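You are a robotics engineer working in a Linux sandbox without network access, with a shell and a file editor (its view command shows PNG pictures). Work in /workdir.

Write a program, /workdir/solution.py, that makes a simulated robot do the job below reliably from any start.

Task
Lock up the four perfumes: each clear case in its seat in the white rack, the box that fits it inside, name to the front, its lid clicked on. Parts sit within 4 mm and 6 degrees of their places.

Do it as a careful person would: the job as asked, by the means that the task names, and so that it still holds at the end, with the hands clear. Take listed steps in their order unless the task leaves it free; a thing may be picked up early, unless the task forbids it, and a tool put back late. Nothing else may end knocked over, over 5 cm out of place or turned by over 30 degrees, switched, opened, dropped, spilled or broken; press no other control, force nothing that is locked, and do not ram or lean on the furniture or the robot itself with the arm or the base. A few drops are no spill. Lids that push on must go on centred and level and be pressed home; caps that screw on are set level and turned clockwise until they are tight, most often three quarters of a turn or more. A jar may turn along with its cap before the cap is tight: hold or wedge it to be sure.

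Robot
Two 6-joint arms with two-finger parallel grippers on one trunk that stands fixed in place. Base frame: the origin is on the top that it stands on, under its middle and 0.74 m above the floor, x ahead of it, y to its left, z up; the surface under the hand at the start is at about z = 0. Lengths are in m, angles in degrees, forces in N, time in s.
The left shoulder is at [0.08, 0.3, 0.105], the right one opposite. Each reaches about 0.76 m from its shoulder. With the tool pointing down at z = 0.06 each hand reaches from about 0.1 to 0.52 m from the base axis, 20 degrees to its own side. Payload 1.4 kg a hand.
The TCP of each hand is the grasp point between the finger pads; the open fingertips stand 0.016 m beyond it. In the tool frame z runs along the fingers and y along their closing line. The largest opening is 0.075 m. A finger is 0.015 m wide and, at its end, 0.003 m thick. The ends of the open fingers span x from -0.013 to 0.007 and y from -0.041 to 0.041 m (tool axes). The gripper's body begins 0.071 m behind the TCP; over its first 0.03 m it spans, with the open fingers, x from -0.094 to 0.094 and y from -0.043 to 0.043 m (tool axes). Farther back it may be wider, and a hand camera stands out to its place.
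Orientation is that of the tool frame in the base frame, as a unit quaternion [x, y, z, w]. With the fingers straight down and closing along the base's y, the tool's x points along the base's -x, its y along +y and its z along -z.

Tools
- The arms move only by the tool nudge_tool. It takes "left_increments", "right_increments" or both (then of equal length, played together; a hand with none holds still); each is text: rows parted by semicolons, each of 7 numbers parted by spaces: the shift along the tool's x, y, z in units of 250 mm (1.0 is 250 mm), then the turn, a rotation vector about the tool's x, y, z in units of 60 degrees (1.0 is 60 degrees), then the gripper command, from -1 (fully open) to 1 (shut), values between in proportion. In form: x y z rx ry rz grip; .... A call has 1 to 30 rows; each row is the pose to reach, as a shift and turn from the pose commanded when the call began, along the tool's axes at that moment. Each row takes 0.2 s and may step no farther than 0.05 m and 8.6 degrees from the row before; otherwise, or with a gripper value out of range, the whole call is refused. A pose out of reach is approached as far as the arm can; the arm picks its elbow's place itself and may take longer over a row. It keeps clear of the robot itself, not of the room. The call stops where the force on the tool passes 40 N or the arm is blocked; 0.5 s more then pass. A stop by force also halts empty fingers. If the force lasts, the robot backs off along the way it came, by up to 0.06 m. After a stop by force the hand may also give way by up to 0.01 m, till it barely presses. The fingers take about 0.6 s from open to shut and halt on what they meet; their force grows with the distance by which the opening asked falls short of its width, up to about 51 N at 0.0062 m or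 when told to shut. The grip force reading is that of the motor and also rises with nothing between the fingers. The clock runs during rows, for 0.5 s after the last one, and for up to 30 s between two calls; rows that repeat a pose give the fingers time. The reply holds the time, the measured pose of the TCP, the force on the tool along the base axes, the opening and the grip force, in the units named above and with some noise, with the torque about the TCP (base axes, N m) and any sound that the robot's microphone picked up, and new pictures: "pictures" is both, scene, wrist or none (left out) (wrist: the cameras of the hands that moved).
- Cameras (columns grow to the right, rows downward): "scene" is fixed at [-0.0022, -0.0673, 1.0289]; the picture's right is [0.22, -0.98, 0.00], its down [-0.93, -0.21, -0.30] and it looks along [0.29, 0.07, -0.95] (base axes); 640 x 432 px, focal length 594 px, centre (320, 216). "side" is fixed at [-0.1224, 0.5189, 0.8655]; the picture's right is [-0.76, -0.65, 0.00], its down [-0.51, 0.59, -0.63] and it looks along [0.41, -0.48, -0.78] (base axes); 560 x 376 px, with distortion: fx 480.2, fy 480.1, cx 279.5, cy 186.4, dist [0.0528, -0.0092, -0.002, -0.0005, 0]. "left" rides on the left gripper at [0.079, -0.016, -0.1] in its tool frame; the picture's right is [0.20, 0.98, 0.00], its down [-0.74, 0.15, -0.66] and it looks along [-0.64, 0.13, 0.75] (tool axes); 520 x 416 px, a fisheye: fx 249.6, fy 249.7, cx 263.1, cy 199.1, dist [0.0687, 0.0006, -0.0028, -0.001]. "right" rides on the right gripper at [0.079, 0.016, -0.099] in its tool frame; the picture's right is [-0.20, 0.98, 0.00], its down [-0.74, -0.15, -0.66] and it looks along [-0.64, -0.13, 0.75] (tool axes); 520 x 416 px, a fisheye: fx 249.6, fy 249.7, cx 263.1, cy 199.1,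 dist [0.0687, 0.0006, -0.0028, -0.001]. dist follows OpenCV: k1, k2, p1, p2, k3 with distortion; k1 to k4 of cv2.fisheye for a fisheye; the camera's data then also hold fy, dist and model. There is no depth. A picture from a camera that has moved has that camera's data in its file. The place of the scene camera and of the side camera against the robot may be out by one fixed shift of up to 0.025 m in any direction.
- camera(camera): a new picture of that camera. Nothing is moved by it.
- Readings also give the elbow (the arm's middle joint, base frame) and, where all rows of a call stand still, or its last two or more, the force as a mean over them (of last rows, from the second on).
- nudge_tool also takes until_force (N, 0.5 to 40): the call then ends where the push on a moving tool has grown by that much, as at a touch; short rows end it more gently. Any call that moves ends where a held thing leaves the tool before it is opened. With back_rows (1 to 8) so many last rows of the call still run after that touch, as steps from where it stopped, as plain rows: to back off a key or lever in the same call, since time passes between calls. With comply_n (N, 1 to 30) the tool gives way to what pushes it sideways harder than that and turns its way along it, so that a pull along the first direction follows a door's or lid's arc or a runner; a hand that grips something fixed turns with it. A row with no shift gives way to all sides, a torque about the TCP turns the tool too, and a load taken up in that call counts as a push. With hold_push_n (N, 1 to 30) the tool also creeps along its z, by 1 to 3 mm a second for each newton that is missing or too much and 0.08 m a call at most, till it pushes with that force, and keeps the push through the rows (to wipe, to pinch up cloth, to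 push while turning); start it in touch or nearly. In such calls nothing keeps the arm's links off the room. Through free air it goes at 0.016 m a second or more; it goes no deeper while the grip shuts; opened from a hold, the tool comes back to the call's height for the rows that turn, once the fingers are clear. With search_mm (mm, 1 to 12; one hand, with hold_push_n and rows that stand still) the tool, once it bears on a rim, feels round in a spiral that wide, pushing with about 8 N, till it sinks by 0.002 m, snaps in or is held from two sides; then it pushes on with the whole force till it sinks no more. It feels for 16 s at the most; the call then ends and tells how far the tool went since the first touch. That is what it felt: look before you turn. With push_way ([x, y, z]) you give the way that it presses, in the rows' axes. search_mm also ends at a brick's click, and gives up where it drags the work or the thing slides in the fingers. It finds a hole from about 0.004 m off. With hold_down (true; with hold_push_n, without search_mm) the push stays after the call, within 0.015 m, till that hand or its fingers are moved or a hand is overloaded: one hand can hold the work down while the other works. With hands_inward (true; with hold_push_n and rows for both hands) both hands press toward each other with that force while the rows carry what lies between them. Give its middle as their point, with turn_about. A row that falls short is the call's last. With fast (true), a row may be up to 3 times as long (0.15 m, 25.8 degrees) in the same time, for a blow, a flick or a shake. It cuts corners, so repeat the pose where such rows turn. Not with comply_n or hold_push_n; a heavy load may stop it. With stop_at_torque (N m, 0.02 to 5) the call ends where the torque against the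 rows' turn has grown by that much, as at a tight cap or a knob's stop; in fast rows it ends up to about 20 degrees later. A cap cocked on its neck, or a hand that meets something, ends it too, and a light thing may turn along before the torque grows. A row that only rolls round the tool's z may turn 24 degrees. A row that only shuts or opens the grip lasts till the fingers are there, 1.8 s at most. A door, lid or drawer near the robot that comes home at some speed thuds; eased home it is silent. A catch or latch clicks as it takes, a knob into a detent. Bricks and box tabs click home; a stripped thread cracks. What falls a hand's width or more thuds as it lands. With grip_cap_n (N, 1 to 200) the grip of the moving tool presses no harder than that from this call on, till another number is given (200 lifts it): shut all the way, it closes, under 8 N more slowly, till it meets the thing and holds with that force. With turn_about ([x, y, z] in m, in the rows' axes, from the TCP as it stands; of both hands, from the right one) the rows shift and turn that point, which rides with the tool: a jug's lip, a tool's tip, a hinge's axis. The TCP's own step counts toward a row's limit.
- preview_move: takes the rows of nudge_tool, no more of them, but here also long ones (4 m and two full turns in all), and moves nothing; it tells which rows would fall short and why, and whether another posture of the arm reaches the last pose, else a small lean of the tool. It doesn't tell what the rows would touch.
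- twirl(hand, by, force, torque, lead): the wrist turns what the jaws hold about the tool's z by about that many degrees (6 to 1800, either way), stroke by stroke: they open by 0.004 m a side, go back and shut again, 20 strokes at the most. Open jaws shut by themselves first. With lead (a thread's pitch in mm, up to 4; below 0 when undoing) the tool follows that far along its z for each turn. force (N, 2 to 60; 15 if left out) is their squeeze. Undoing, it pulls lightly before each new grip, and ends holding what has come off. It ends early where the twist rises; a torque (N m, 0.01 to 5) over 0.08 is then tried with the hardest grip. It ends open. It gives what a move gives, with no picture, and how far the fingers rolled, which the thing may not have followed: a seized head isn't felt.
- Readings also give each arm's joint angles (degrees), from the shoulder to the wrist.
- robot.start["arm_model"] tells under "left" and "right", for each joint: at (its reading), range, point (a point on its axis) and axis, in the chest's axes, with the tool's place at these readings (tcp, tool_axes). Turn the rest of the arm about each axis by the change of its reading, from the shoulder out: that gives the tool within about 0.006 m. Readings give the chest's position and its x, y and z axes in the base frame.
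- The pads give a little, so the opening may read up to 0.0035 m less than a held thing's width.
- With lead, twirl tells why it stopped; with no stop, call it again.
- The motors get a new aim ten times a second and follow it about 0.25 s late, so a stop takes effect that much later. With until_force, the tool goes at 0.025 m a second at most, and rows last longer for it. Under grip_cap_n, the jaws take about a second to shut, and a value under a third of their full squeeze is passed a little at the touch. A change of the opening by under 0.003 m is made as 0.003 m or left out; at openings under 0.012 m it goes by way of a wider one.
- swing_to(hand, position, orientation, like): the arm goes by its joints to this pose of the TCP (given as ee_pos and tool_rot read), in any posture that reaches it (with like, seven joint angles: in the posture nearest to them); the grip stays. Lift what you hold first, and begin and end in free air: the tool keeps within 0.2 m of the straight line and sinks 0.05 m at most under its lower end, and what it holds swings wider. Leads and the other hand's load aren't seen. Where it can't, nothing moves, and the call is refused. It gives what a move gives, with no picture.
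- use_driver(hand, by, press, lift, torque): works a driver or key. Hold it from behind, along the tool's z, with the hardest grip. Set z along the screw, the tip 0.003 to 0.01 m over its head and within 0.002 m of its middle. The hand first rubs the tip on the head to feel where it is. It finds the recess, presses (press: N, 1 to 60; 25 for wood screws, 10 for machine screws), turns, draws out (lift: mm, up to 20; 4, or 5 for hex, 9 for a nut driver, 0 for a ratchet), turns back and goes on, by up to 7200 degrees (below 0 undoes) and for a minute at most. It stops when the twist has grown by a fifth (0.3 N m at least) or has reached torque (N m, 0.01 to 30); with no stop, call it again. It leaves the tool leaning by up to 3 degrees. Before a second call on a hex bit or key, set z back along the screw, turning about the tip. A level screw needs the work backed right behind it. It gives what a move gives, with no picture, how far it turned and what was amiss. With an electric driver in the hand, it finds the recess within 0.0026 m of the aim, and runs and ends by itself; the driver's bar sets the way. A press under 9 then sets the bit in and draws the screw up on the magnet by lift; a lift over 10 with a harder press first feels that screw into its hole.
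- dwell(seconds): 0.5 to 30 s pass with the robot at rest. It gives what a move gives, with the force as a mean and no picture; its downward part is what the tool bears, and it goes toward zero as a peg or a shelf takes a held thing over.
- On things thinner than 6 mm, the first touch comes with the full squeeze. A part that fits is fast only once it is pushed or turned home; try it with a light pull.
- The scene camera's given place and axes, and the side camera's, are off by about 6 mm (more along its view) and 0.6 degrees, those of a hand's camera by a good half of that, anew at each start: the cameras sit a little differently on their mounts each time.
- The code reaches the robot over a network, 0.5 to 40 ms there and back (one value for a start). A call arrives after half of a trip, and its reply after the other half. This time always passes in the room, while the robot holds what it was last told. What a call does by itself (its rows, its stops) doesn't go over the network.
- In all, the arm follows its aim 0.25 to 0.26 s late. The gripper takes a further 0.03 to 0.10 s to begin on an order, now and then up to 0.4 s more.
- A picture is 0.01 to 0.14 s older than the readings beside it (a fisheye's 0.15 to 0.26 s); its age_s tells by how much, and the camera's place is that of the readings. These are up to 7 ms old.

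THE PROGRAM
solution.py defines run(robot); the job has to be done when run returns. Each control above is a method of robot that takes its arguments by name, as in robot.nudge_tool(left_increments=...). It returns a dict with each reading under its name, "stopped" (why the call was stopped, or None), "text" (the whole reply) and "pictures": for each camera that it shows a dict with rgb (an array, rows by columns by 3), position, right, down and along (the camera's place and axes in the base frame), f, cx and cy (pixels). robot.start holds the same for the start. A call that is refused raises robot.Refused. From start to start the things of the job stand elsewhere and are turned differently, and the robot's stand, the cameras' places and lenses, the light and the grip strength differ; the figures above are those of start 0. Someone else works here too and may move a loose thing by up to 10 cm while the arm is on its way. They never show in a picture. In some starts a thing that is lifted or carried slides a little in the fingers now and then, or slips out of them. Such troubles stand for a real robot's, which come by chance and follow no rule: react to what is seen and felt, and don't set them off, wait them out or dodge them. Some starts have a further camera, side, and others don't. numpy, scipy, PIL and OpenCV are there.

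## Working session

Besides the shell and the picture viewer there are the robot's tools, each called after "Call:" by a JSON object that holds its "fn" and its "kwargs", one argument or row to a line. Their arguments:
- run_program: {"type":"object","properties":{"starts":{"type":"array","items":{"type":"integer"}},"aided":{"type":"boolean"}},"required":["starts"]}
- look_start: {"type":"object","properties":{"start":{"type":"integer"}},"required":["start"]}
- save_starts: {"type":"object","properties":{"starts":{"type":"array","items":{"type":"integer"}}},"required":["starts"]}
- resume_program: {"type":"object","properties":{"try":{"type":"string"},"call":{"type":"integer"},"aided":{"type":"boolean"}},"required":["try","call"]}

Start 0 reads:
t: 0.0
left_ee_pos: [0.3994, 0.2924, 0.1163]
left_tool_rot: [-0.004, 1.0, -0.009, 0.002]
left_force: [-0.1, 0.6, 0.4]
left_ft_torque: [-0.01, -0.02, 0.01]
left_grip_width: 0.0749
left_finger_force: 0.0
left_joint angles: [0.6, 24.8, 0.0, 76.2, 78.8, 89.0, 1.0]
left_elbow: [0.191, 0.299, 0.345]
right_ee_pos: [0.3996, -0.2927, 0.1225]
right_tool_rot: [0.004, 1.0, 0.008, -0.003]
right_force: [-0.2, 0.3, 0.1]
right_ft_torque: [0.01, -0.02, 0.01]
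right_grip_width: 0.0749
right_finger_force: 0.0
right_joint angles: [0.6, 25.5, 0.0, 73.9, 81.0, 89.1, 1.1]
right_elbow: [0.1941, -0.298, 0.3431]
chest position: [-0.0001, 0.0001, 0.105]
chest axes: [[1.0, 0.0, 0.0], [0.0, 1.0, 0.0], [0.0, 0.0, 1.0]]
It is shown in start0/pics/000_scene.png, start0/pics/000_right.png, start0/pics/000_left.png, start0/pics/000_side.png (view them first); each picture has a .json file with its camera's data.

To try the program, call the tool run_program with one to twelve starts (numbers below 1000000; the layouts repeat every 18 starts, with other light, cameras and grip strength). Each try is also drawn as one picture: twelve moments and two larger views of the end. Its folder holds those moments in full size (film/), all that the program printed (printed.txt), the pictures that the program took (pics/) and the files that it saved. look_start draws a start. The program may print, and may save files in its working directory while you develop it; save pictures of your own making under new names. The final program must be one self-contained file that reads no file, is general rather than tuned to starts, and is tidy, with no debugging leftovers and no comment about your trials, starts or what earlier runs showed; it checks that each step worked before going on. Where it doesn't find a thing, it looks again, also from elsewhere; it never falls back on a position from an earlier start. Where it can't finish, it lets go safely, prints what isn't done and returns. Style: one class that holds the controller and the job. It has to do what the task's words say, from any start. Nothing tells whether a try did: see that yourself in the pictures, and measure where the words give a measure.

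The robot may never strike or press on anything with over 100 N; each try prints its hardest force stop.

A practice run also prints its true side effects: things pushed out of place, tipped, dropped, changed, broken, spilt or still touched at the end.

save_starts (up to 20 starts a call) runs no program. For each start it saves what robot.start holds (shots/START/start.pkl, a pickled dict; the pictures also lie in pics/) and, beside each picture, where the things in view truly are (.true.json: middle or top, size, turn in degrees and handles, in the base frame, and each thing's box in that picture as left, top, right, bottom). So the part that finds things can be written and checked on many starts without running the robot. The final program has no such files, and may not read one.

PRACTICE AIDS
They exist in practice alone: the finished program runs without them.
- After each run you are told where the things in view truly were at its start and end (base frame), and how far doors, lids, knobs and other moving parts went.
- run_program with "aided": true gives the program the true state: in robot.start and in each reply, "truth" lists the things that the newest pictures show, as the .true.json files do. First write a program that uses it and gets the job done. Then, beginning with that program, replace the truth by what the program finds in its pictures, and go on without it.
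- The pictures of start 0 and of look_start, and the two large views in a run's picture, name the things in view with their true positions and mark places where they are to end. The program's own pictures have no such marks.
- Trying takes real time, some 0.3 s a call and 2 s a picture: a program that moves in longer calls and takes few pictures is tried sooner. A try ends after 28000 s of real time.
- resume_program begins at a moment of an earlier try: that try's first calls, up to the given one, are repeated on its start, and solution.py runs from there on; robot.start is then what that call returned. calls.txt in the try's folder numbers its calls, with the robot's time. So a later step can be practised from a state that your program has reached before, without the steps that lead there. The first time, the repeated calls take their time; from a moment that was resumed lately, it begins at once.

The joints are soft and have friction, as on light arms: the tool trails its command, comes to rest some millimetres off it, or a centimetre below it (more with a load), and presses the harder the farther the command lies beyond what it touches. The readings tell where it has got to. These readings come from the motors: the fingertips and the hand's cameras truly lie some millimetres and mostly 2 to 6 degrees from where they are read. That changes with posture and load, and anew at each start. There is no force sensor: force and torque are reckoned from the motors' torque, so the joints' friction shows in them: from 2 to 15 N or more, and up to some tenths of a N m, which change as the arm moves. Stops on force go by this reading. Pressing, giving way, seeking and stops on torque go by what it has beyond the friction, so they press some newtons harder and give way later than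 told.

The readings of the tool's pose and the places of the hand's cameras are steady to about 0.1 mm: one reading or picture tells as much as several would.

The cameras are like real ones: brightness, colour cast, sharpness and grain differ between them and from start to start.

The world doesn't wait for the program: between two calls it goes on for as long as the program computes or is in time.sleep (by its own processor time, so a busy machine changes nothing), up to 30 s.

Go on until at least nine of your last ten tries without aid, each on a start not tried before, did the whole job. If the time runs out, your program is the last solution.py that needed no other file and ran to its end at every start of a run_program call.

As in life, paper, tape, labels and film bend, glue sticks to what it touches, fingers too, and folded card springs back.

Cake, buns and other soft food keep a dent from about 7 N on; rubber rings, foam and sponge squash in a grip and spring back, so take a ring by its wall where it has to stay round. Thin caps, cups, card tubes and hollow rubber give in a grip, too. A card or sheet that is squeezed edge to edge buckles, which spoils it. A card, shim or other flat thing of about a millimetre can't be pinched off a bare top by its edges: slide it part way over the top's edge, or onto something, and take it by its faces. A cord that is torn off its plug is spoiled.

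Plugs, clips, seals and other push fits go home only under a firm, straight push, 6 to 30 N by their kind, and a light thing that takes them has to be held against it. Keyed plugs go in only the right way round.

```bash
cd /workdir; ls -laR . | head -50; cat start0/pics/*.json; nproc; free -g; python3 -c "import cv2, scipy, numpy; print(cv2.__version__, scipy.__version__, numpy.__version__)"
```

```text
.:
total 16
drwxr-xr-x  4 agent agent 4096 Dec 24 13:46 .
drwxr-xr-x 22 root  root  4096 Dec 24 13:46 ..
drwxr-xr-x  2 agent agent 4096 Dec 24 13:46 pics
drwxr-xr-x  3 agent agent 4096 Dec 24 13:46 start0

./pics:
total 8
drwxr-xr-x 2 agent agent 4096 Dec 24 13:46 .
drwxr-xr-x 4 agent agent 4096 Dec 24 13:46 ..

./start0:
total 12
drwxr-xr-x 3 agent agent 4096 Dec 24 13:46 .
drwxr-xr-x 4 agent agent 4096 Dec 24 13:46 ..
drwxr-xr-x 2 agent agent 4096 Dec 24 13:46 pics

./start0/pics:
total 1244
drwxr-xr-x 2 agent agent   4096 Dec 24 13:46 .
drwxr-xr-x 3 agent agent   4096 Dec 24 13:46 ..
-rw-r--r-- 1 agent agent    270 Jan  1  1970 000_left.json
-rw-r--r-- 1 agent agent 264980 Jan  1  1970 000_left.png
-rw-r--r-- 1 agent agent    273 Jan  1  1970 000_right.json
-rw-r--r-- 1 agent agent 267601 Jan  1  1970 000_right.png
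-rw-r--r-- 1 agent agent    200 Jan  1  1970 000_scene.json
-rw-r--r-- 1 agent agent 386933 Jan  1  1970 000_scene.png
-rw-r--r-- 1 agent agent    279 Jan  1  1970 000_side.json
-rw-r--r-- 1 agent agent 322023 Jan  1  1970 000_side.png
{"position": [0.3211, 0.2775, 0.217], "right": [-0.2085, 0.9778, -0.0175], "down": [0.736, 0.1687, 0.6555], "along": [0.644, 0.1238, -0.755], "f": 249.6, "cx": 263.1, "cy": 199.1, "fy": 249.7, "dist": [0.0687, 0.0006, -0.0028, -0.001], "model": "fisheye", "age_s": 0.23}{"position": [0.3201, -0.2774, 0.2235], "right": [0.2117, 0.9772, 0.015], "down": [0.7418, -0.1706, 0.6486], "along": [0.6364, -0.1262, -0.761], "f": 249.6, "cx": 263.1, "cy": 199.1, "fy": 249.7, "dist": [0.0687, 0.0006, -0.0028, -0.001], "model": "fisheye", "age_s": 0.23}{"position": [-0.0022, -0.0673, 1.0289], "right": [0.2211, -0.9753, 0.0], "down": [-0.9302, -0.2109, -0.3003], "along": [0.2929, 0.0664, -0.9538], "f": 593.5, "cx": 320.0, "cy": 216.0, "age_s": 0.135}{"position": [-0.1224, 0.5189, 0.8655], "right": [-0.7574, -0.6529, 0.0], "down": [-0.5063, 0.5874, -0.6314], "along": [0.4122, -0.4782, -0.7755], "f": 480.2, "cx": 279.5, "cy": 186.4, "fy": 480.1, "dist": [0.0528, -0.0092, -0.002, -0.0005, 0], "model": "radial", "age_s": 0.121}2
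               total        used        free      shared  buff/cache   available
Mem:               3           0           3           0           0           3
Swap:              0           0           0
4.12.0 1.16.1 2.3.5
```

View /workdir/start0/pics/000_scene.png

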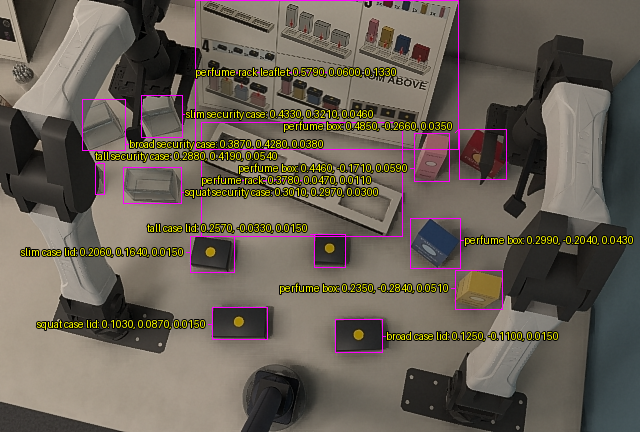

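View /workdir/start0/pics/000_right.png

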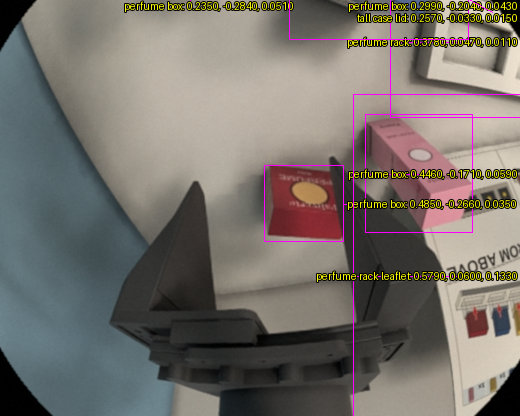

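View /workdir/start0/pics/000_left.png

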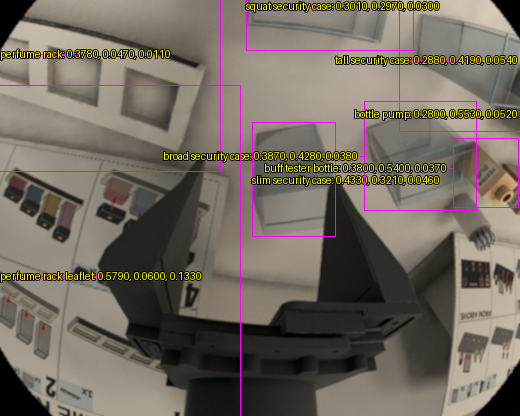

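View /workdir/start0/pics/000_side.png

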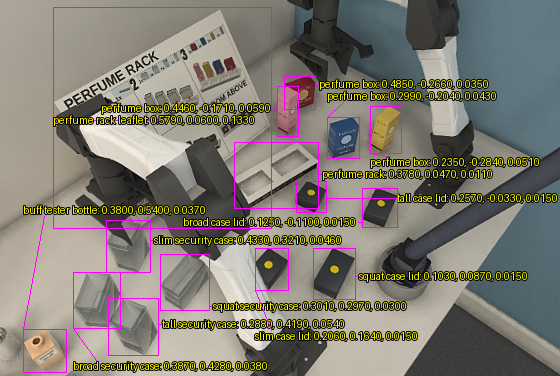

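Call:
{"fn": "save_starts", "kwargs": {
  "starts": [0,1,2,3,4,5,6,7,8,9,10,11,12,13,14,15,16,17]
}}

```text
shots/0: start.pkl, pics/000_scene.true.json, pics/000_right.true.json, pics/000_left.true.json, pics/000_side.true.json
shots/1: start.pkl, pics/000_scene.true.json, pics/000_right.true.json, pics/000_left.true.json, pics/000_side.true.json
shots/2: start.pkl, pics/000_scene.true.json, pics/000_right.true.json, pics/000_left.true.json, pics/000_side.true.json
shots/3: start.pkl, pics/000_scene.true.json, pics/000_right.true.json, pics/000_left.true.json, pics/000_side.true.json
shots/4: start.pkl, pics/000_scene.true.json, pics/000_right.true.json, pics/000_left.true.json, pics/000_side.true.json
shots/5: start.pkl, pics/000_scene.true.json, pics/000_right.true.json, pics/000_left.true.json, pics/000_side.true.json
shots/6: start.pkl, pics/000_scene.true.json, pics/000_right.true.json, pics/000_left.true.json, pics/000_side.true.json
shots/7: start.pkl, pics/000_scene.true.json, pics/000_right.true.json, pics/000_left.true.json, pics/000_side.true.json
shots/8: start.pkl, pics/000_scene.true.json, pics/000_right.true.json, pics/000_left.true.json, pics/000_side.true.json
shots/9: start.pkl, pics/000_scene.true.json, pics/000_right.true.json, pics/000_left.true.json, pics/000_side.true.json
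shots/10: start.pkl, pics/000_scene.true.json, pics/000_right.true.json, pics/000_left.true.json, pics/000_side.true.json
shots/11: start.pkl, pics/000_scene.true.json, pics/000_right.true.json, pics/000_left.true.json, pics/000_side.true.json
shots/12: start.pkl, pics/000_scene.true.json, pics/000_right.true.json, pics/000_left.true.json, pics/000_side.true.json
shots/13: start.pkl, pics/000_scene.true.json, pics/000_right.true.json, pics/000_left.true.json, pics/000_side.true.json
shots/14: start.pkl, pics/000_scene.true.json, pics/000_right.true.json, pics/000_left.true.json, pics/000_side.true.json
shots/15: start.pkl, pics/000_scene.true.json, pics/000_right.true.json, pics/000_left.true.json, pics/000_side.true.json
shots/16: start.pkl, pics/000_scene.true.json, pics/000_right.true.json, pics/000_left.true.json, pics/000_side.true.json
shots/17: start.pkl, pics/000_scene.true.json, pics/000_right.true.json, pics/000_left.true.json, pics/000_side.true.json
```

```bash
cd /workdir; ls shots/0 shots/0/pics; cat shots/0/pics/000_scene.true.json; echo; python3 -c "
import pickle
d=pickle.load(open('shots/0/start.pkl','rb'))
for k,v in d.items():
    if k=='pictures':
        for c,p in v.items():
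            print(c,{a:(b.shape if hasattr(b,'shape') else b) for a,b in p.items()})
    else: print(k,repr(v))
"
```

```text
shots/0:
pics
start.pkl

shots/0/pics:
000_left.json
000_left.png
000_left.true.json
000_right.json
000_right.png
000_right.true.json
000_scene.json
000_scene.png
000_scene.true.json
000_side.json
000_side.png
000_side.true.json
{"time_s": 0.0, "things": [{"name": "perfume rack", "centre": [0.378, 0.047, 0.011], "size": [0.36, 0.08, 0.022], "yaw": -101.0, "tilt": 0, "foot_top_z": [0.0, 0.022], "box": [201, 122, 402, 236]}, {"name": "tall security case", "centre": [0.288, 0.419, 0.054], "size": [0.045, 0.043, 0.108], "yaw": 110.0, "tilt": 0, "foot_top_z": [0.0, 0.108], "box": [95, 163, 104, 194]}, {"name": "perfume box", "centre": [0.446, -0.171, 0.059], "size": [0.036, 0.034, 0.118], "yaw": -89.0, "tilt": 0, "foot_top_z": [0.0, 0.118], "box": [414, 133, 449, 181]}, {"name": "slim security case", "centre": [0.433, 0.321, 0.046], "size": [0.057, 0.043, 0.092], "yaw": -64.0, "tilt": 0, "foot_top_z": [0.0, 0.092], "box": [141, 95, 182, 137]}, {"name": "perfume box", "centre": [0.235, -0.284, 0.051], "size": [0.048, 0.034, 0.102], "yaw": -92.0, "tilt": 0, "foot_top_z": [0.0, 0.102], "box": [455, 270, 502, 309]}, {"name": "broad security case", "centre": [0.387, 0.428, 0.038], "size": [0.069, 0.043, 0.076], "yaw": 127.0, "tilt": 0, "foot_top_z": [0.0, 0.076], "box": [82, 99, 125, 150]}, {"name": "perfume box", "centre": [0.299, -0.204, 0.043], "size": [0.06, 0.034, 0.086], "yaw": -117.0, "tilt": 0, "foot_top_z": [0.0, 0.086], "box": [410, 218, 460, 268]}, {"name": "squat security case", "centre": [0.301, 0.297, 0.03], "size": [0.081, 0.043, 0.06], "yaw": -81.0, "tilt": 0, "foot_top_z": [0.0, 0.06], "box": [123, 167, 181, 203]}, {"name": "perfume box",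 "centre": [0.485, -0.266, 0.035], "size": [0.072, 0.034, 0.07], "yaw": -111.0, "tilt": 0, "foot_top_z": [0.0, 0.07], "box": [459, 129, 506, 179]}, {"name": "tall case lid", "centre": [0.257, -0.033, 0.015], "size": [0.051, 0.049, 0.029], "yaw": -81.0, "tilt": 0, "foot_top_z": [0.0, 0.029], "box": [314, 234, 345, 267]}, {"name": "slim case lid", "centre": [0.206, 0.164, 0.015], "size": [0.063, 0.049, 0.029], "yaw": -86.0, "tilt": 0, "foot_top_z": [0.0, 0.029], "box": [190, 236, 234, 272]}, {"name": "broad case lid", "centre": [0.125, -0.11, 0.015], "size": [0.075, 0.049, 0.029], "yaw": -76.0, "tilt": 0, "foot_top_z": [0.0, 0.029], "box": [335, 319, 382, 352]}, {"name": "squat case lid", "centre": [0.103, 0.087, 0.015], "size": [0.087, 0.049, 0.029], "yaw": -78.0, "tilt": 0, "foot_top_z": [0.0, 0.029], "box": [212, 307, 267, 339]}, {"name": "buff tester bottle", "centre": [0.38, 0.54, 0.037], "size": [0.036, 0.036, 0.073], "yaw": -99.0, "tilt": 0, "foot_top_z": [0.0, 0.073]}, {"name": "perfume rack leaflet", "centre": [0.579, 0.06, 0.133], "size": [0.42, 0.193, 0.265], "yaw": -90.0, "tilt": 0, "foot_top_z": [0.0, 0.265], "box": [195, 0, 458, 149]}, {"name": "bottle pump", "centre": [0.28, 0.553, 0.052], "size": [0.026, 0.026, 0.088], "yaw": -90.0, "tilt": 0, "foot_top_z": [0.008, 0.096]}]}
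stopped None
text 't: 0.0\nleft_ee_pos: [0.3994, 0.2924, 0.1163]\nleft_tool_rot: [-0.004, 1.0, -0.009, 0.002]\nleft_force: [-0.1, 0.6, 0.4]\nleft_ft_torque: [-0.01, -0.02, 0.01]\nleft_grip_width: 0.0749\nleft_finger_force: 0.0\nleft_joint angles: [0.6, 24.8, 0.0, 76.2, 78.8, 89.0, 1.0]\nleft_elbow: [0.191, 0.299, 0.345]\nright_ee_pos: [0.3996, -0.2927, 0.1225]\nright_tool_rot: [0.004, 1.0, 0.008, -0.003]\nright_force: [-0.2, 0.3, 0.1]\nright_ft_torque: [0.01, -0.02, 0.01]\nright_grip_width: 0.0749\nright_finger_force: 0.0\nright_joint angles: [0.6, 25.5, 0.0, 73.9, 81.0, 89.1, 1.1]\nright_elbow: [0.1941, -0.298, 0.3431]\nchest position: [-0.0001, 0.0001, 0.105]\nchest axes: [[1.0, 0.0, 0.0], [0.0, 1.0, 0.0], [0.0, 0.0, 1.0]]'
t 0.0
left_ee_pos [0.3994, 0.2924, 0.1163]
left_tool_rot [-0.004, 1.0, -0.009, 0.002]
left_force [-0.1, 0.6, 0.4]
left_ft_torque [-0.01, -0.02, 0.01]
left_grip_width 0.0749
left_finger_force 0.0
left_joint angles [0.6, 24.8, 0.0, 76.2, 78.8, 89.0, 1.0]
left_elbow [0.191, 0.299, 0.345]
right_ee_pos [0.3996, -0.2927, 0.1225]
right_tool_rot [0.004, 1.0, 0.008, -0.003]
right_force [-0.2, 0.3, 0.1]
right_ft_torque [0.01, -0.02, 0.01]
right_grip_width 0.0749
right_finger_force 0.0
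right_joint angles [0.6, 25.5, 0.0, 73.9, 81.0, 89.1, 1.1]
right_elbow [0.1941, -0.298, 0.3431]
chest position [-0.0001, 0.0001, 0.105]
chest axes [[1.0, 0.0, 0.0], [0.0, 1.0, 0.0], [0.0, 0.0, 1.0]]
scene {'position': (3,), 'right': (3,), 'down': (3,), 'along': (3,), 'f': 593.5, 'cx': 320.0, 'cy': 216.0, 'age_s': 0.135, 'rgb': (432, 640, 3)}
right {'position': (3,), 'right': (3,), 'down': (3,), 'along': (3,), 'f': 249.6, 'cx': 263.1, 'cy': 199.1, 'fy': 249.7, 'dist': (4,), 'model': 'fisheye', 'age_s': 0.23, 'rgb': (416, 520, 3)}
left {'position': (3,), 'right': (3,), 'down': (3,), 'along': (3,), 'f': 249.6, 'cx': 263.1, 'cy': 199.1, 'fy': 249.7, 'dist': (4,), 'model': 'fisheye', 'age_s': 0.23, 'rgb': (416, 520, 3)}
side {'position': (3,), 'right': (3,), 'down': (3,), 'along': (3,), 'f': 480.2, 'cx': 279.5, 'cy': 186.4, 'fy': 480.1, 'dist': (5,), 'model': 'radial', 'age_s': 0.121, 'rgb': (376, 560, 3)}
arm_model {'left': {'at': [0.62, 24.8, 0.0, 76.24, 78.79, 88.98, 0.98], 'range': [[-148.0, 173.0], [-88.0, 118.0], [0.0, 0.0], [2.0, 175.0], [-88.0, 88.0], [2.0, 178.0], [-118.0, 118.0]], 'point': [[0.06, 0.3, -0.0409], [0.08, 0.2998, 0.0], [0.08, 0.2998, 0.0], [0.1907, 0.2986, 0.2397], [0.4427, 0.2958, 0.2517], [0.4824, 0.2954, 0.1778], [0.443, 0.2952, 0.1424]], 'axis': [[0.0, 0.0, -1.0], [0.0108, 0.9999, 0.0], [0.0, 0.0, 0.0], [0.0108, 0.9999, 0.0], [0.0108, 0.9999, 0.0], [0.9999, -0.0108, 0.003], [-0.0028, 0.0179, 0.9998]], 'slides': [False, False, False, False, False, False, False], 'tcp': [0.3994, 0.2926, 0.0113], 'tool_axes': [[-1.0, -0.0063, -0.0026], [-0.0063, 0.9998, -0.0179], [0.0028, -0.0179, -0.9998]]}, 'right': {'at': [0.65, 25.52, 0.0, 73.88, 80.98, 89.08, 1.14], 'range': [[-148.0, 173.0], [-88.0, 118.0], [0.0, 0.0], [2.0, 175.0], [-88.0, 88.0], [2.0, 178.0],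 [-118.0, 118.0]], 'point': [[0.06, -0.3, -0.0409], [0.08, -0.2997, 0.0], [0.08, -0.2997, 0.0], [0.1937, -0.2985, 0.2383], [0.4452, -0.2956, 0.2574], [0.4842, -0.2952, 0.1832], [0.4445, -0.2951, 0.1481]], 'axis': [[0.0, 0.0, 1.0], [-0.0113, 0.9999, 0.0], [0.0, 0.0, 0.0], [-0.0113, 0.9999, 0.0], [-0.0113, 0.9999, 0.0], [-0.9999, -0.0113, 0.0067], [-0.0069, 0.016, -0.9999]], 'slides': [False, False, False, False, False, False, False], 'tcp': [0.3996, -0.2926, 0.0175], 'tool_axes': [[-0.9999, 0.0086, 0.007], [0.0087, 0.9998, 0.0159], [-0.0069, 0.016, -0.9999]]}}
```

```bash
cd /workdir; mkdir -p v; cat > tools_a.py <<'E'
import pickle, json, numpy as np, cv2
def load(s): return pickle.load(open(f'/workdir/shots/{s}/start.pkl','rb'))
def truth(s):
    import glob
    out={}
    for f in glob.glob(f'/workdir/shots/{s}/pics/*.true.json'):
        for t in json.load(open(f))['things']:
            k=t['name'] if t['name']!='perfume box' else 'box%d'%round(t['size'][0]*1000)
            out[k]=t
    return out
def save(name,img,sc=1):
    if sc!=1: img=cv2.resize(img,None,fx=sc,fy=sc,interpolation=cv2.INTER_CUBIC)
    cv2.imwrite(f'/workdir/v/{name}.png',img[...,::-1] if img.ndim==3 else img)
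E
python3 -c "
from tools_a import *
for s in range(18):
    d=load(s); T=truth(s)
    print('---',s,[k for k in ('scene','side','left','right') if k in d], d['scene']['position'], d['scene']['f'], d['scene']['rgb'].shape, d['left_ee_pos'], d['right_ee_pos'], d['chest position'])
    for k in sorted(T): print('   ',k,T[k]['centre'],T[k]['size'],T[k]['yaw'])
d=load(0)
save('s0',d['scene']['rgb'],2.5); save('sd0',d['side']['rgb'],2.5)
"
```

```text
Traceback (most recent call last):
  File "<string>", line 5, in <module>
    print('---',s,[k for k in ('scene','side','left','right') if k in d], d['scene']['position'], d['scene']['f'], d['scene']['rgb'].shape, d['left_ee_pos'], d['right_ee_pos'], d['chest position'])
                                                                          ~^^^^^^^^^
KeyError: 'scene'
```

View /workdir/v/s0.png

```text
The path /workdir/v/s0.png does not exist. Please provide a valid path.
```

View /workdir/v/sd0.png

```text
The path /workdir/v/sd0.png does not exist. Please provide a valid path.
```

```bash
cd /workdir; python3 -c "
from tools_a import *
d=load(0); print(d.keys())
for s in range(18):
    d=load(s); T=truth(s); P=d['pictures']
    print('---',s,list(P), P['scene']['position'], P['scene']['f'], P['scene']['rgb'].shape, d['left_ee_pos'], d['right_ee_pos'], d['chest position'])
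    for k in sorted(T): print('   ',k,T[k]['centre'],T[k]['size'] if s<2 or not any(w in k for w in ('case','box')) else '',T[k]['yaw'])
d=load(0)['pictures']
save('s0',d['scene']['rgb'],2.5); save('sd0',d['side']['rgb'],2.5)
"
```

```text
dict_keys(['stopped', 'text', 't', 'left_ee_pos', 'left_tool_rot', 'left_force', 'left_ft_torque', 'left_grip_width', 'left_finger_force', 'left_joint angles', 'left_elbow', 'right_ee_pos', 'right_tool_rot', 'right_force', 'right_ft_torque', 'right_grip_width', 'right_finger_force', 'right_joint angles', 'right_elbow', 'chest position', 'chest axes', 'pictures', 'arm_model'])
--- 0 ['scene', 'right', 'left', 'side'] [-0.0022 -0.0673  1.0289] 593.5 (432, 640, 3) [0.3994, 0.2924, 0.1163] [0.3996, -0.2927, 0.1225] [-0.0001, 0.0001, 0.105]
    bottle pump [0.28, 0.553, 0.052] [0.026, 0.026, 0.088] -90.0
    box36 [0.446, -0.171, 0.059] [0.036, 0.034, 0.118] -89.0
    box48 [0.235, -0.284, 0.051] [0.048, 0.034, 0.102] -92.0
    box60 [0.299, -0.204, 0.043] [0.06, 0.034, 0.086] -117.0
    box72 [0.485, -0.266, 0.035] [0.072, 0.034, 0.07] -111.0
    broad case lid [0.125, -0.11, 0.015] [0.075, 0.049, 0.029] -76.0
    broad security case [0.387, 0.428, 0.038] [0.069, 0.043, 0.076] 127.0
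    buff tester bottle [0.38, 0.54, 0.037] [0.036, 0.036, 0.073] -99.0
    perfume rack [0.378, 0.047, 0.011] [0.36, 0.08, 0.022] -101.0
    perfume rack leaflet [0.579, 0.06, 0.133] [0.42, 0.193, 0.265] -90.0
    slim case lid [0.206, 0.164, 0.015] [0.063, 0.049, 0.029] -86.0
    slim security case [0.433, 0.321, 0.046] [0.057, 0.043, 0.092] -64.0
    squat case lid [0.103, 0.087, 0.015] [0.087, 0.049, 0.029] -78.0
    squat security case [0.301, 0.297, 0.03] [0.081, 0.043, 0.06] -81.0
    tall case lid [0.257, -0.033, 0.015] [0.051, 0.049, 0.029] -81.0
    tall security case [0.288, 0.419, 0.054] [0.045, 0.043, 0.108] 110.0
--- 1 ['scene', 'right', 'left', 'side'] [ 0.0229 -0.0408  1.0421] 593.5 (432, 640, 3) [0.3992, 0.2921, 0.1152] [0.3991, -0.2924, 0.1226] [-0.0001, -0.0001, 0.1048]
    bottle pump [0.33, 0.453, 0.052] [0.026, 0.026, 0.088] -90.0
    box36 [0.416, -0.301, 0.059] [0.036, 0.034, 0.118] -104.0
    box48 [0.373, -0.405, 0.051] [0.048, 0.034, 0.102] -174.0
    box60 [0.349, -0.294, 0.043] [0.06, 0.034, 0.086] -109.0
    box72 [0.489, -0.411, 0.035] [0.072, 0.034, 0.07] -125.0
    broad case lid [0.166, -0.142, 0.015] [0.075, 0.049, 0.029] 43.0
    broad security case [0.339, 0.285, 0.038] [0.069, 0.043, 0.076] -172.0
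    buff tester bottle [0.43, 0.44, 0.037] [0.036, 0.036, 0.073] -99.0
    perfume rack [0.422, -0.052, 0.011] [0.36, 0.08, 0.022] -89.0
    pump holder [0.33, 0.485, 0.028] [0.11, 0.05, 0.056] -90.0
    slim case lid [0.256, 0.009, 0.015] [0.063, 0.049, 0.029] -130.0
    slim security case [0.424, 0.177, 0.046] [0.057, 0.043, 0.092] 25.0
    squat case lid [0.145, 0.069, 0.015] [0.087, 0.049, 0.029] 66.0
    squat security case [0.344, 0.203, 0.03] [0.081, 0.043, 0.06] -90.0
    tall case lid [0.29, -0.114, 0.015] [0.051, 0.049, 0.029] -116.0
    tall security case [0.24, 0.304, 0.054] [0.045, 0.043, 0.108] -62.0
--- 2 ['scene', 'right', 'left', 'side'] [0.0147 0.098  1.0191] 593.5 (432, 640, 3) [0.3987, 0.2931, 0.1104] [0.3985, -0.2921, 0.1221] [-0.0001, -0.0002, 0.105]
    bottle pump [0.33, 0.453, 0.052] [0.026, 0.026, 0.088] -90.0
    box36 [0.489, -0.3, 0.059]  157.0
    box48 [0.283, -0.367, 0.051]  -62.0
    box60 [0.361, -0.295, 0.043]  75.0
    box72 [0.363, -0.434, 0.035]  -124.0
    broad case lid [0.303, -0.197, 0.015]  -122.0
    broad security case [0.478, 0.301, 0.038]  -98.0
    buff tester bottle [0.43, 0.44, 0.037] [0.036, 0.036, 0.073] -99.0
    perfume rack [0.412, -0.052, 0.011] [0.36, 0.08, 0.022] -89.0
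    pump holder [0.33, 0.485, 0.028] [0.11, 0.05, 0.056] -90.0
    slim case lid [0.271, 0.066, 0.015]  -123.0
    slim security case [0.429, 0.212, 0.046]  107.0
    squat case lid [0.246, 0.177, 0.015]  62.0
    squat security case [0.354, 0.2, 0.03]  -95.0
    tall case lid [0.229, -0.102, 0.015]  -95.0
    tall security case [0.339, 0.332, 0.054]  -86.0
--- 3 ['scene', 'right', 'left', 'side'] [-0.0767  0.0119  0.6037] 241.8 (432, 640, 3) [0.3994, 0.2933, 0.1166] [0.3997, -0.2932, 0.1232] [-0.0, 0.0001, 0.1049]
    bottle pump [0.33, 0.503, 0.052] [0.026, 0.026, 0.088] -90.0
    box36 [0.534, -0.23, 0.059]  -81.0
    box48 [0.375, -0.31, 0.051]  -69.0
    box60 [0.342, -0.229, 0.043]  -66.0
    box72 [0.477, -0.232, 0.035]  -83.0
    broad case lid [0.145, -0.019, 0.015]  -56.0
    broad security case [0.456, 0.343, 0.038]  -55.0
    buff tester bottle [0.43, 0.49, 0.037] [0.036, 0.036, 0.073] -99.0
    perfume rack [0.41, 0.005, 0.011] [0.36, 0.08, 0.022] -81.0
    pump holder [0.33, 0.535, 0.028] [0.11, 0.05, 0.056] -90.0
    slim case lid [0.281, -0.001, 0.015]  -124.0
    slim security case [0.476, 0.251, 0.046]  -59.0
    squat case lid [0.206, 0.165, 0.015]  -76.0
    squat security case [0.361, 0.253, 0.03]  -83.0
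    tall case lid [0.285, -0.107, 0.015]  -91.0
    tall security case [0.22, 0.275, 0.054]  -69.0
--- 4 ['scene', 'right', 'left', 'side'] [0.0351 0.0466 1.0549] 593.5 (432, 640, 3) [0.3953, 0.2919, 0.1217] [0.3995, -0.2924, 0.1234] [-0.0, 0.0001, 0.1049]
    bottle pump [0.33, 0.503, 0.052] [0.026, 0.026, 0.088] -90.0
    box36 [0.485, -0.225, 0.059]  -79.0
    box48 [0.273, -0.347, 0.051]  4.0
    box60 [0.315, -0.263, 0.043]  -68.0
    box72 [0.525, -0.346, 0.035]  -66.0
    broad case lid [0.175, -0.006, 0.015]  -60.0
    broad security case [0.427, 0.368, 0.038]  -88.0
    buff tester bottle [0.43, 0.49, 0.037] [0.036, 0.036, 0.073] -99.0
    perfume rack [0.393, -0.001, 0.011] [0.36, 0.08, 0.022] -92.0
    pump holder [0.33, 0.535, 0.028] [0.11, 0.05, 0.056] -90.0
    slim case lid [0.286, 0.056, 0.015]  -100.0
    slim security case [0.441, 0.237, 0.046]  -93.0
    squat case lid [0.25, 0.159, 0.015]  -73.0
    squat security case [0.363, 0.255, 0.03]  -106.0
    tall case lid [0.279, -0.033, 0.015]  -87.0
    tall security case [0.268, 0.252, 0.054]  96.0
--- 5 ['scene', 'right', 'left', 'side'] [ 0.4937 -0.0422  1.4036] 593.5 (432, 640, 3) [0.3999, 0.2925, 0.1192] [0.4003, -0.2927, 0.1219] [-0.0001, -0.0001, 0.1048]
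    bottle pump [0.33, 0.553, 0.052] [0.026, 0.026, 0.088] -90.0
    box36 [0.424, -0.184, 0.059]  -93.0
    box48 [0.245, -0.203, 0.051]  -94.0
    box60 [0.337, -0.225, 0.043]  -44.0
    box72 [0.577, -0.221, 0.035]  21.0
    broad case lid [0.23, -0.078, 0.015]  -115.0
    broad security case [0.308, 0.438, 0.038]  -99.0
    buff tester bottle [0.43, 0.54, 0.037] [0.036, 0.036, 0.073] -99.0
    perfume rack [0.375, 0.032, 0.011] [0.36, 0.08, 0.022] -87.0
    perfume rack leaflet [0.61, 0.061, 0.133] [0.42, 0.193, 0.265] -93.0
    slim case lid [0.228, 0.081, 0.015]  12.0
    slim security case [0.5, 0.324, 0.046]  -101.0
    squat case lid [0.201, 0.206, 0.015]  -89.0
    squat security case [0.363, 0.278, 0.03]  -98.0
    tall case lid [0.268, 0.008, 0.015]  -89.0
    tall security case [0.265, 0.336, 0.054]  -90.0
--- 6 ['scene', 'right', 'left', 'side'] [ 0.3403 -0.0749  1.1067] 523.1 (432, 640, 3) [0.4, 0.2927, 0.1251] [0.4002, -0.2921, 0.1227] [-0.0001, 0.0, 0.105]
    bottle pump [0.33, 0.503, 0.052] [0.026, 0.026, 0.088] -90.0
    box36 [0.492, -0.213, 0.059]  -32.0
    box48 [0.374, -0.333, 0.051]  15.0
    box60 [0.253, -0.26, 0.043]  -52.0
    box72 [0.56, -0.341, 0.035]  -73.0
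    broad case lid [0.269, -0.162, 0.015]  6.0
    broad security case [0.52, 0.377, 0.038]  -117.0
    buff tester bottle [0.43, 0.49, 0.037] [0.036, 0.036, 0.073] -99.0
    perfume rack [0.394, 0.021, 0.011] [0.36, 0.08, 0.022] -89.0
    pump holder [0.33, 0.535, 0.028] [0.11, 0.05, 0.056] -90.0
    slim case lid [0.285, 0.02, 0.015]  -121.0
    slim security case [0.419, 0.252, 0.046]  -92.0
    squat case lid [0.276, 0.152, 0.015]  -135.0
    squat security case [0.329, 0.261, 0.03]  -156.0
    tall case lid [0.256, -0.07, 0.015]  -85.0
    tall security case [0.255, 0.348, 0.054]  57.0
--- 7 ['scene', 'right', 'left', 'side'] [0.0784 0.0149 1.0433] 593.5 (432, 640, 3) [0.3073, 0.2936, 0.1291] [0.3976, -0.293, 0.133] [0.0001, 0.0001, 0.1051]
    bottle pump [0.33, 0.453, 0.052] [0.026, 0.026, 0.088] -90.0
    box36 [0.451, -0.294, 0.059]  -86.0
    box48 [0.381, -0.396, 0.051]  -101.0
    box60 [0.345, -0.305, 0.043]  -67.0
    box72 [0.543, -0.344, 0.035]  -146.0
    broad case lid [0.173, -0.104, 0.015]  -101.0
    broad security case [0.382, 0.357, 0.038]  -120.0
    buff tester bottle [0.43, 0.44, 0.037] [0.036, 0.036, 0.073] -99.0
    perfume rack [0.406, -0.047, 0.011] [0.36, 0.08, 0.022] -95.0
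    pump holder [0.33, 0.485, 0.028] [0.11, 0.05, 0.056] -90.0
    slim case lid [0.297, -0.028, 0.015]  -105.0
    slim security case [0.44, 0.203, 0.046]  -103.0
    squat case lid [0.27, 0.123, 0.015]  -93.0
    squat security case [0.363, 0.211, 0.03]  -93.0
    tall case lid [0.29, -0.144, 0.015]  152.0
    tall security case [0.297, 0.306, 0.054]  53.0
--- 8 ['scene', 'right', 'left', 'side'] [0.0056 0.0232 1.0355] 593.5 (432, 640, 3) [0.3998, 0.2926, 0.1247] [0.4002, -0.2921, 0.1077] [0.0001, -0.0002, 0.105]
    bottle pump [0.33, 0.453, 0.052] [0.026, 0.026, 0.088] -90.0
    box36 [0.421, -0.293, 0.059]  81.0
    box48 [0.263, -0.35, 0.051]  -100.0
    box60 [0.324, -0.298, 0.043]  88.0
    box72 [0.559, -0.351, 0.035]  -79.0
    broad case lid [0.301, -0.191, 0.015]  -54.0
    broad security case [0.366, 0.309, 0.038]  -80.0
    buff tester bottle [0.43, 0.44, 0.037] [0.036, 0.036, 0.073] -99.0
    perfume rack [0.423, -0.042, 0.011] [0.36, 0.08, 0.022] -90.0
    pump holder [0.33, 0.485, 0.028] [0.11, 0.05, 0.056] -90.0
    slim case lid [0.329, 0.067, 0.015]  -110.0
    slim security case [0.516, 0.209, 0.046]  -80.0
    squat case lid [0.157, 0.011, 0.015]  -86.0
    squat security case [0.341, 0.185, 0.03]  -95.0
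    tall case lid [0.261, -0.097, 0.015]  -61.0
    tall security case [0.287, 0.316, 0.054]  -164.0
--- 9 ['scene', 'right', 'left', 'side'] [0.0985 0.3084 0.9806] 471.4 (432, 640, 3) [0.3984, 0.2921, 0.1153] [0.4, -0.2922, 0.1219] [0.0001, 0.0001, 0.105]
    bottle pump [0.28, 0.603, 0.052] [0.026, 0.026, 0.088] -90.0
    box36 [0.377, -0.131, 0.059]  -148.0
    box48 [0.164, -0.191, 0.051]  137.0
    box60 [0.29, -0.181, 0.043]  -104.0
    box72 [0.264, -0.27, 0.035]  -148.0
    broad case lid [0.101, 0.077, 0.015]  -89.0
    broad security case [0.393, 0.417, 0.038]  -74.0
    buff tester bottle [0.38, 0.59, 0.037] [0.036, 0.036, 0.073] -99.0
    perfume rack [0.343, 0.094, 0.011] [0.36, 0.08, 0.022] -90.0
    perfume rack leaflet [0.538, 0.093, 0.133] [0.42, 0.193, 0.265] -92.0
    slim case lid [0.232, 0.171, 0.015]  128.0
    slim security case [0.49, 0.366, 0.046]  -78.0
    squat case lid [0.148, 0.189, 0.015]  -94.0
    squat security case [0.312, 0.349, 0.03]  -95.0
    tall case lid [0.234, 0.006, 0.015]  56.0
    tall security case [0.225, 0.465, 0.054]  -81.0
--- 10 ['scene', 'right', 'left', 'side'] [-0.0059  0.0325  1.0457] 593.5 (432, 640, 3) [0.4003, 0.292, 0.1151] [0.3998, -0.2936, 0.1222] [-0.0001, 0.0, 0.105]
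    bottle pump [0.28, 0.553, 0.052] [0.026, 0.026, 0.088] -90.0
    box36 [0.4, -0.195, 0.059]  -99.0
    box48 [0.189, -0.229, 0.051]  -11.0
    box60 [0.315, -0.217, 0.043]  -72.0
    box72 [0.491, -0.299, 0.035]  128.0
    broad case lid [0.124, -0.048, 0.015]  -73.0
    broad security case [0.301, 0.312, 0.038]  -89.0
    buff tester bottle [0.38, 0.54, 0.037] [0.036, 0.036, 0.073] -99.0
    perfume rack [0.371, 0.032, 0.011] [0.36, 0.08, 0.022] -94.0
    perfume rack leaflet [0.571, 0.12, 0.133] [0.42, 0.193, 0.265] -87.0
    slim case lid [0.229, 0.196, 0.015]  -128.0
    slim security case [0.383, 0.271, 0.046]  -77.0
    squat case lid [0.123, 0.095, 0.015]  138.0
    squat security case [0.2, 0.317, 0.03]  -80.0
    tall case lid [0.241, -0.071, 0.015]  -74.0
    tall security case [0.161, 0.403, 0.054]  -89.0
--- 11 ['scene', 'right', 'left', 'side'] [-0.1095 -0.3467  1.3412] 593.5 (432, 640, 3) [0.4005, 0.2927, 0.1232] [0.4005, -0.2929, 0.1225] [0.0001, 0.0, 0.1051]
    bottle pump [0.33, 0.503, 0.052] [0.026, 0.026, 0.088] -90.0
    box36 [0.421, -0.219, 0.059]  -14.0
    box48 [0.34, -0.373, 0.051]  -56.0
    box60 [0.319, -0.227, 0.043]  -82.0
    box72 [0.473, -0.379, 0.035]  -91.0
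    broad case lid [0.216, -0.147, 0.015]  -71.0
    broad security case [0.473, 0.345, 0.038]  -148.0
    buff tester bottle [0.43, 0.49, 0.037] [0.036, 0.036, 0.073] -99.0
    perfume rack [0.372, 0.007, 0.011] [0.36, 0.08, 0.022] -90.0
    pump holder [0.33, 0.535, 0.028] [0.11, 0.05, 0.056] -90.0
    slim case lid [0.266, 0.064, 0.015]  -114.0
    slim security case [0.442, 0.242, 0.046]  -76.0
    squat case lid [0.255, 0.173, 0.015]  107.0
    squat security case [0.344, 0.253, 0.03]  -94.0
    tall case lid [0.222, -0.039, 0.015]  -102.0
    tall security case [0.293, 0.35, 0.054]  -72.0
--- 12 ['scene', 'right', 'left', 'side'] [-0.1133 -0.021   1.0089] 593.5 (432, 640, 3) [0.3988, 0.2928, 0.1176] [0.3085, -0.2935, 0.1241] [-0.0, -0.0002, 0.105]
    bottle pump [0.28, 0.453, 0.052] [0.026, 0.026, 0.088] -90.0
    box36 [0.388, -0.27, 0.059]  -101.0
    box48 [0.162, -0.39, 0.051]  -76.0
    box60 [0.312, -0.316, 0.043]  -84.0
    box72 [0.381, -0.383, 0.035]  109.0
    broad case lid [0.193, -0.266, 0.015]  -166.0
    broad security case [0.425, 0.344, 0.038]  -106.0
    buff tester bottle [0.38, 0.44, 0.037] [0.036, 0.036, 0.073] -99.0
    perfume rack [0.326, -0.051, 0.011] [0.36, 0.08, 0.022] -84.0
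    slim case lid [0.206, -0.012, 0.015]  -103.0
    slim security case [0.383, 0.195, 0.046]  150.0
    squat case lid [0.193, 0.105, 0.015]  -85.0
    squat security case [0.197, 0.217, 0.03]  -76.0
    swab pot [0.445, 0.48, 0.039] [0.036, 0.036, 0.078] 90.0
    tall case lid [0.19, -0.107, 0.015]  -59.0
    tall security case [0.246, 0.331, 0.054]  -110.0
--- 13 ['scene', 'right', 'left', 'side'] [0.0453 0.1214 1.0266] 593.5 (432, 640, 3) [0.3989, 0.2914, 0.126] [0.3988, -0.2935, 0.1258] [-0.0001, -0.0, 0.105]
    bottle pump [0.33, 0.453, 0.052] [0.026, 0.026, 0.088] -90.0
    box36 [0.44, -0.286, 0.059]  -121.0
    box48 [0.228, -0.359, 0.051]  -107.0
    box60 [0.366, -0.319, 0.043]  -80.0
    box72 [0.536, -0.34, 0.035]  -97.0
    broad case lid [0.265, -0.209, 0.015]  -98.0
    broad security case [0.458, 0.333, 0.038]  -73.0
    buff tester bottle [0.43, 0.44, 0.037] [0.036, 0.036, 0.073] -99.0
    perfume rack [0.378, -0.048, 0.011] [0.36, 0.08, 0.022] -92.0
    pump holder [0.33, 0.485, 0.028] [0.11, 0.05, 0.056] -90.0
    slim case lid [0.274, 0.058, 0.015]  -95.0
    slim security case [0.478, 0.215, 0.046]  -129.0
    squat case lid [0.194, 0.066, 0.015]  90.0
    squat security case [0.359, 0.191, 0.03]  -95.0
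    tall case lid [0.285, -0.075, 0.015]  -84.0
    tall security case [0.346, 0.288, 0.054]  -102.0
--- 14 ['scene', 'right', 'left', 'side'] [ 0.0434 -0.0494  1.0477] 564.9 (432, 640, 3) [0.4004, 0.2914, 0.1254] [0.3114, -0.294, 0.1315] [-0.0001, -0.0, 0.1048]
    bottle pump [0.28, 0.503, 0.052] [0.026, 0.026, 0.088] -90.0
    box36 [0.379, -0.243, 0.059]  -100.0
    box48 [0.255, -0.328, 0.051]  131.0
    box60 [0.261, -0.239, 0.043]  -88.0
    box72 [0.463, -0.307, 0.035]  -126.0
    broad case lid [0.127, -0.07, 0.015]  -71.0
    broad security case [0.358, 0.354, 0.038]  -30.0
    buff tester bottle [0.38, 0.49, 0.037] [0.036, 0.036, 0.073] -99.0
    perfume rack [0.379, -0.002, 0.011] [0.36, 0.08, 0.022] -81.0
    slim case lid [0.262, 0.026, 0.015]  -71.0
    slim security case [0.387, 0.253, 0.046]  -117.0
    squat case lid [0.185, 0.179, 0.015]  -65.0
    squat security case [0.307, 0.247, 0.03]  -102.0
    swab pot [0.445, 0.53, 0.039] [0.036, 0.036, 0.078] 90.0
    tall case lid [0.213, -0.093, 0.015]  -95.0
    tall security case [0.212, 0.29, 0.054]  -49.0
--- 15 ['scene', 'right', 'left', 'side'] [ 0.077  -0.0232  1.0522] 593.5 (432, 640, 3) [0.4001, 0.292, 0.1293] [0.4012, -0.2942, 0.1346] [-0.0001, -0.0001, 0.105]
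    bottle pump [0.33, 0.553, 0.052] [0.026, 0.026, 0.088] -90.0
    box36 [0.435, -0.234, 0.059]  -114.0
    box48 [0.259, -0.326, 0.051]  137.0
    box60 [0.3, -0.184, 0.043]  -91.0
    box72 [0.556, -0.315, 0.035]  15.0
    broad case lid [0.202, -0.054, 0.015]  -71.0
    broad security case [0.449, 0.382, 0.038]  117.0
    buff tester bottle [0.43, 0.54, 0.037] [0.036, 0.036, 0.073] -99.0
    perfume rack [0.401, 0.054, 0.011] [0.36, 0.08, 0.022] -100.0
    slim case lid [0.273, 0.108, 0.015]  -88.0
    slim security case [0.436, 0.286, 0.046]  -150.0
    squat case lid [0.216, 0.204, 0.015]  -103.0
    squat security case [0.335, 0.3, 0.03]  -95.0
    swab pot [0.495, 0.58, 0.039] [0.036, 0.036, 0.078] 90.0
    tall case lid [0.286, 0.013, 0.015]  178.0
    tall security case [0.348, 0.396, 0.054]  -82.0
--- 16 ['scene', 'right', 'left', 'side'] [0.3387 0.2214 0.9985] 471.0 (432, 640, 3) [0.3997, 0.2914, 0.116] [0.4002, -0.2928, 0.1232] [0.0, 0.0001, 0.1049]
    bottle pump [0.33, 0.403, 0.052] [0.026, 0.026, 0.088] -90.0
    box36 [0.475, -0.335, 0.059]  83.0
    box48 [0.209, -0.421, 0.051]  -114.0
    box60 [0.334, -0.329, 0.043]  -67.0
    box72 [0.554, -0.357, 0.035]  -114.0
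    broad case lid [0.264, -0.286, 0.015]  -92.0
    broad security case [0.418, 0.262, 0.038]  -94.0
    buff tester bottle [0.43, 0.39, 0.037] [0.036, 0.036, 0.073] -99.0
    perfume rack [0.411, -0.091, 0.011] [0.36, 0.08, 0.022] -90.0
    pump holder [0.33, 0.435, 0.028] [0.11, 0.05, 0.056] -90.0
    slim case lid [0.295, -0.038, 0.015]  -90.0
    slim security case [0.449, 0.15, 0.046]  -110.0
    squat case lid [0.185, -0.042, 0.015]  -78.0
    squat security case [0.352, 0.149, 0.03]  -92.0
    tall case lid [0.256, -0.145, 0.015]  -148.0
    tall security case [0.344, 0.251, 0.054]  -115.0
--- 17 ['scene', 'right', 'left', 'side'] [ 0.3971 -0.303   1.3719] 593.5 (432, 640, 3) [0.3995, 0.2922, 0.1159] [0.3902, -0.2187, 0.1235] [0.0001, -0.0001, 0.1051]
    bottle pump [0.33, 0.453, 0.052] [0.026, 0.026, 0.088] -90.0
    box36 [0.415, -0.286, 0.059]  157.0
    box48 [0.252, -0.287, 0.051]  160.0
    box60 [0.322, -0.278, 0.043]  -81.0
    box72 [0.443, -0.383, 0.035]  -72.0
    broad case lid [0.183, -0.16, 0.015]  -94.0
    broad security case [0.573, 0.275, 0.038]  -73.0
    buff tester bottle [0.43, 0.44, 0.037] [0.036, 0.036, 0.073] -99.0
    perfume rack [0.419, -0.048, 0.011] [0.36, 0.08, 0.022] -94.0
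    pump holder [0.33, 0.485, 0.028] [0.11, 0.05, 0.056] -90.0
    slim case lid [0.263, -0.038, 0.015]  -72.0
    slim security case [0.454, 0.189, 0.046]  129.0
    squat case lid [0.211, 0.109, 0.015]  -63.0
    squat security case [0.333, 0.208, 0.03]  -89.0
    tall case lid [0.282, -0.15, 0.015]  -166.0
    tall security case [0.262, 0.27, 0.054]  -77.0
```

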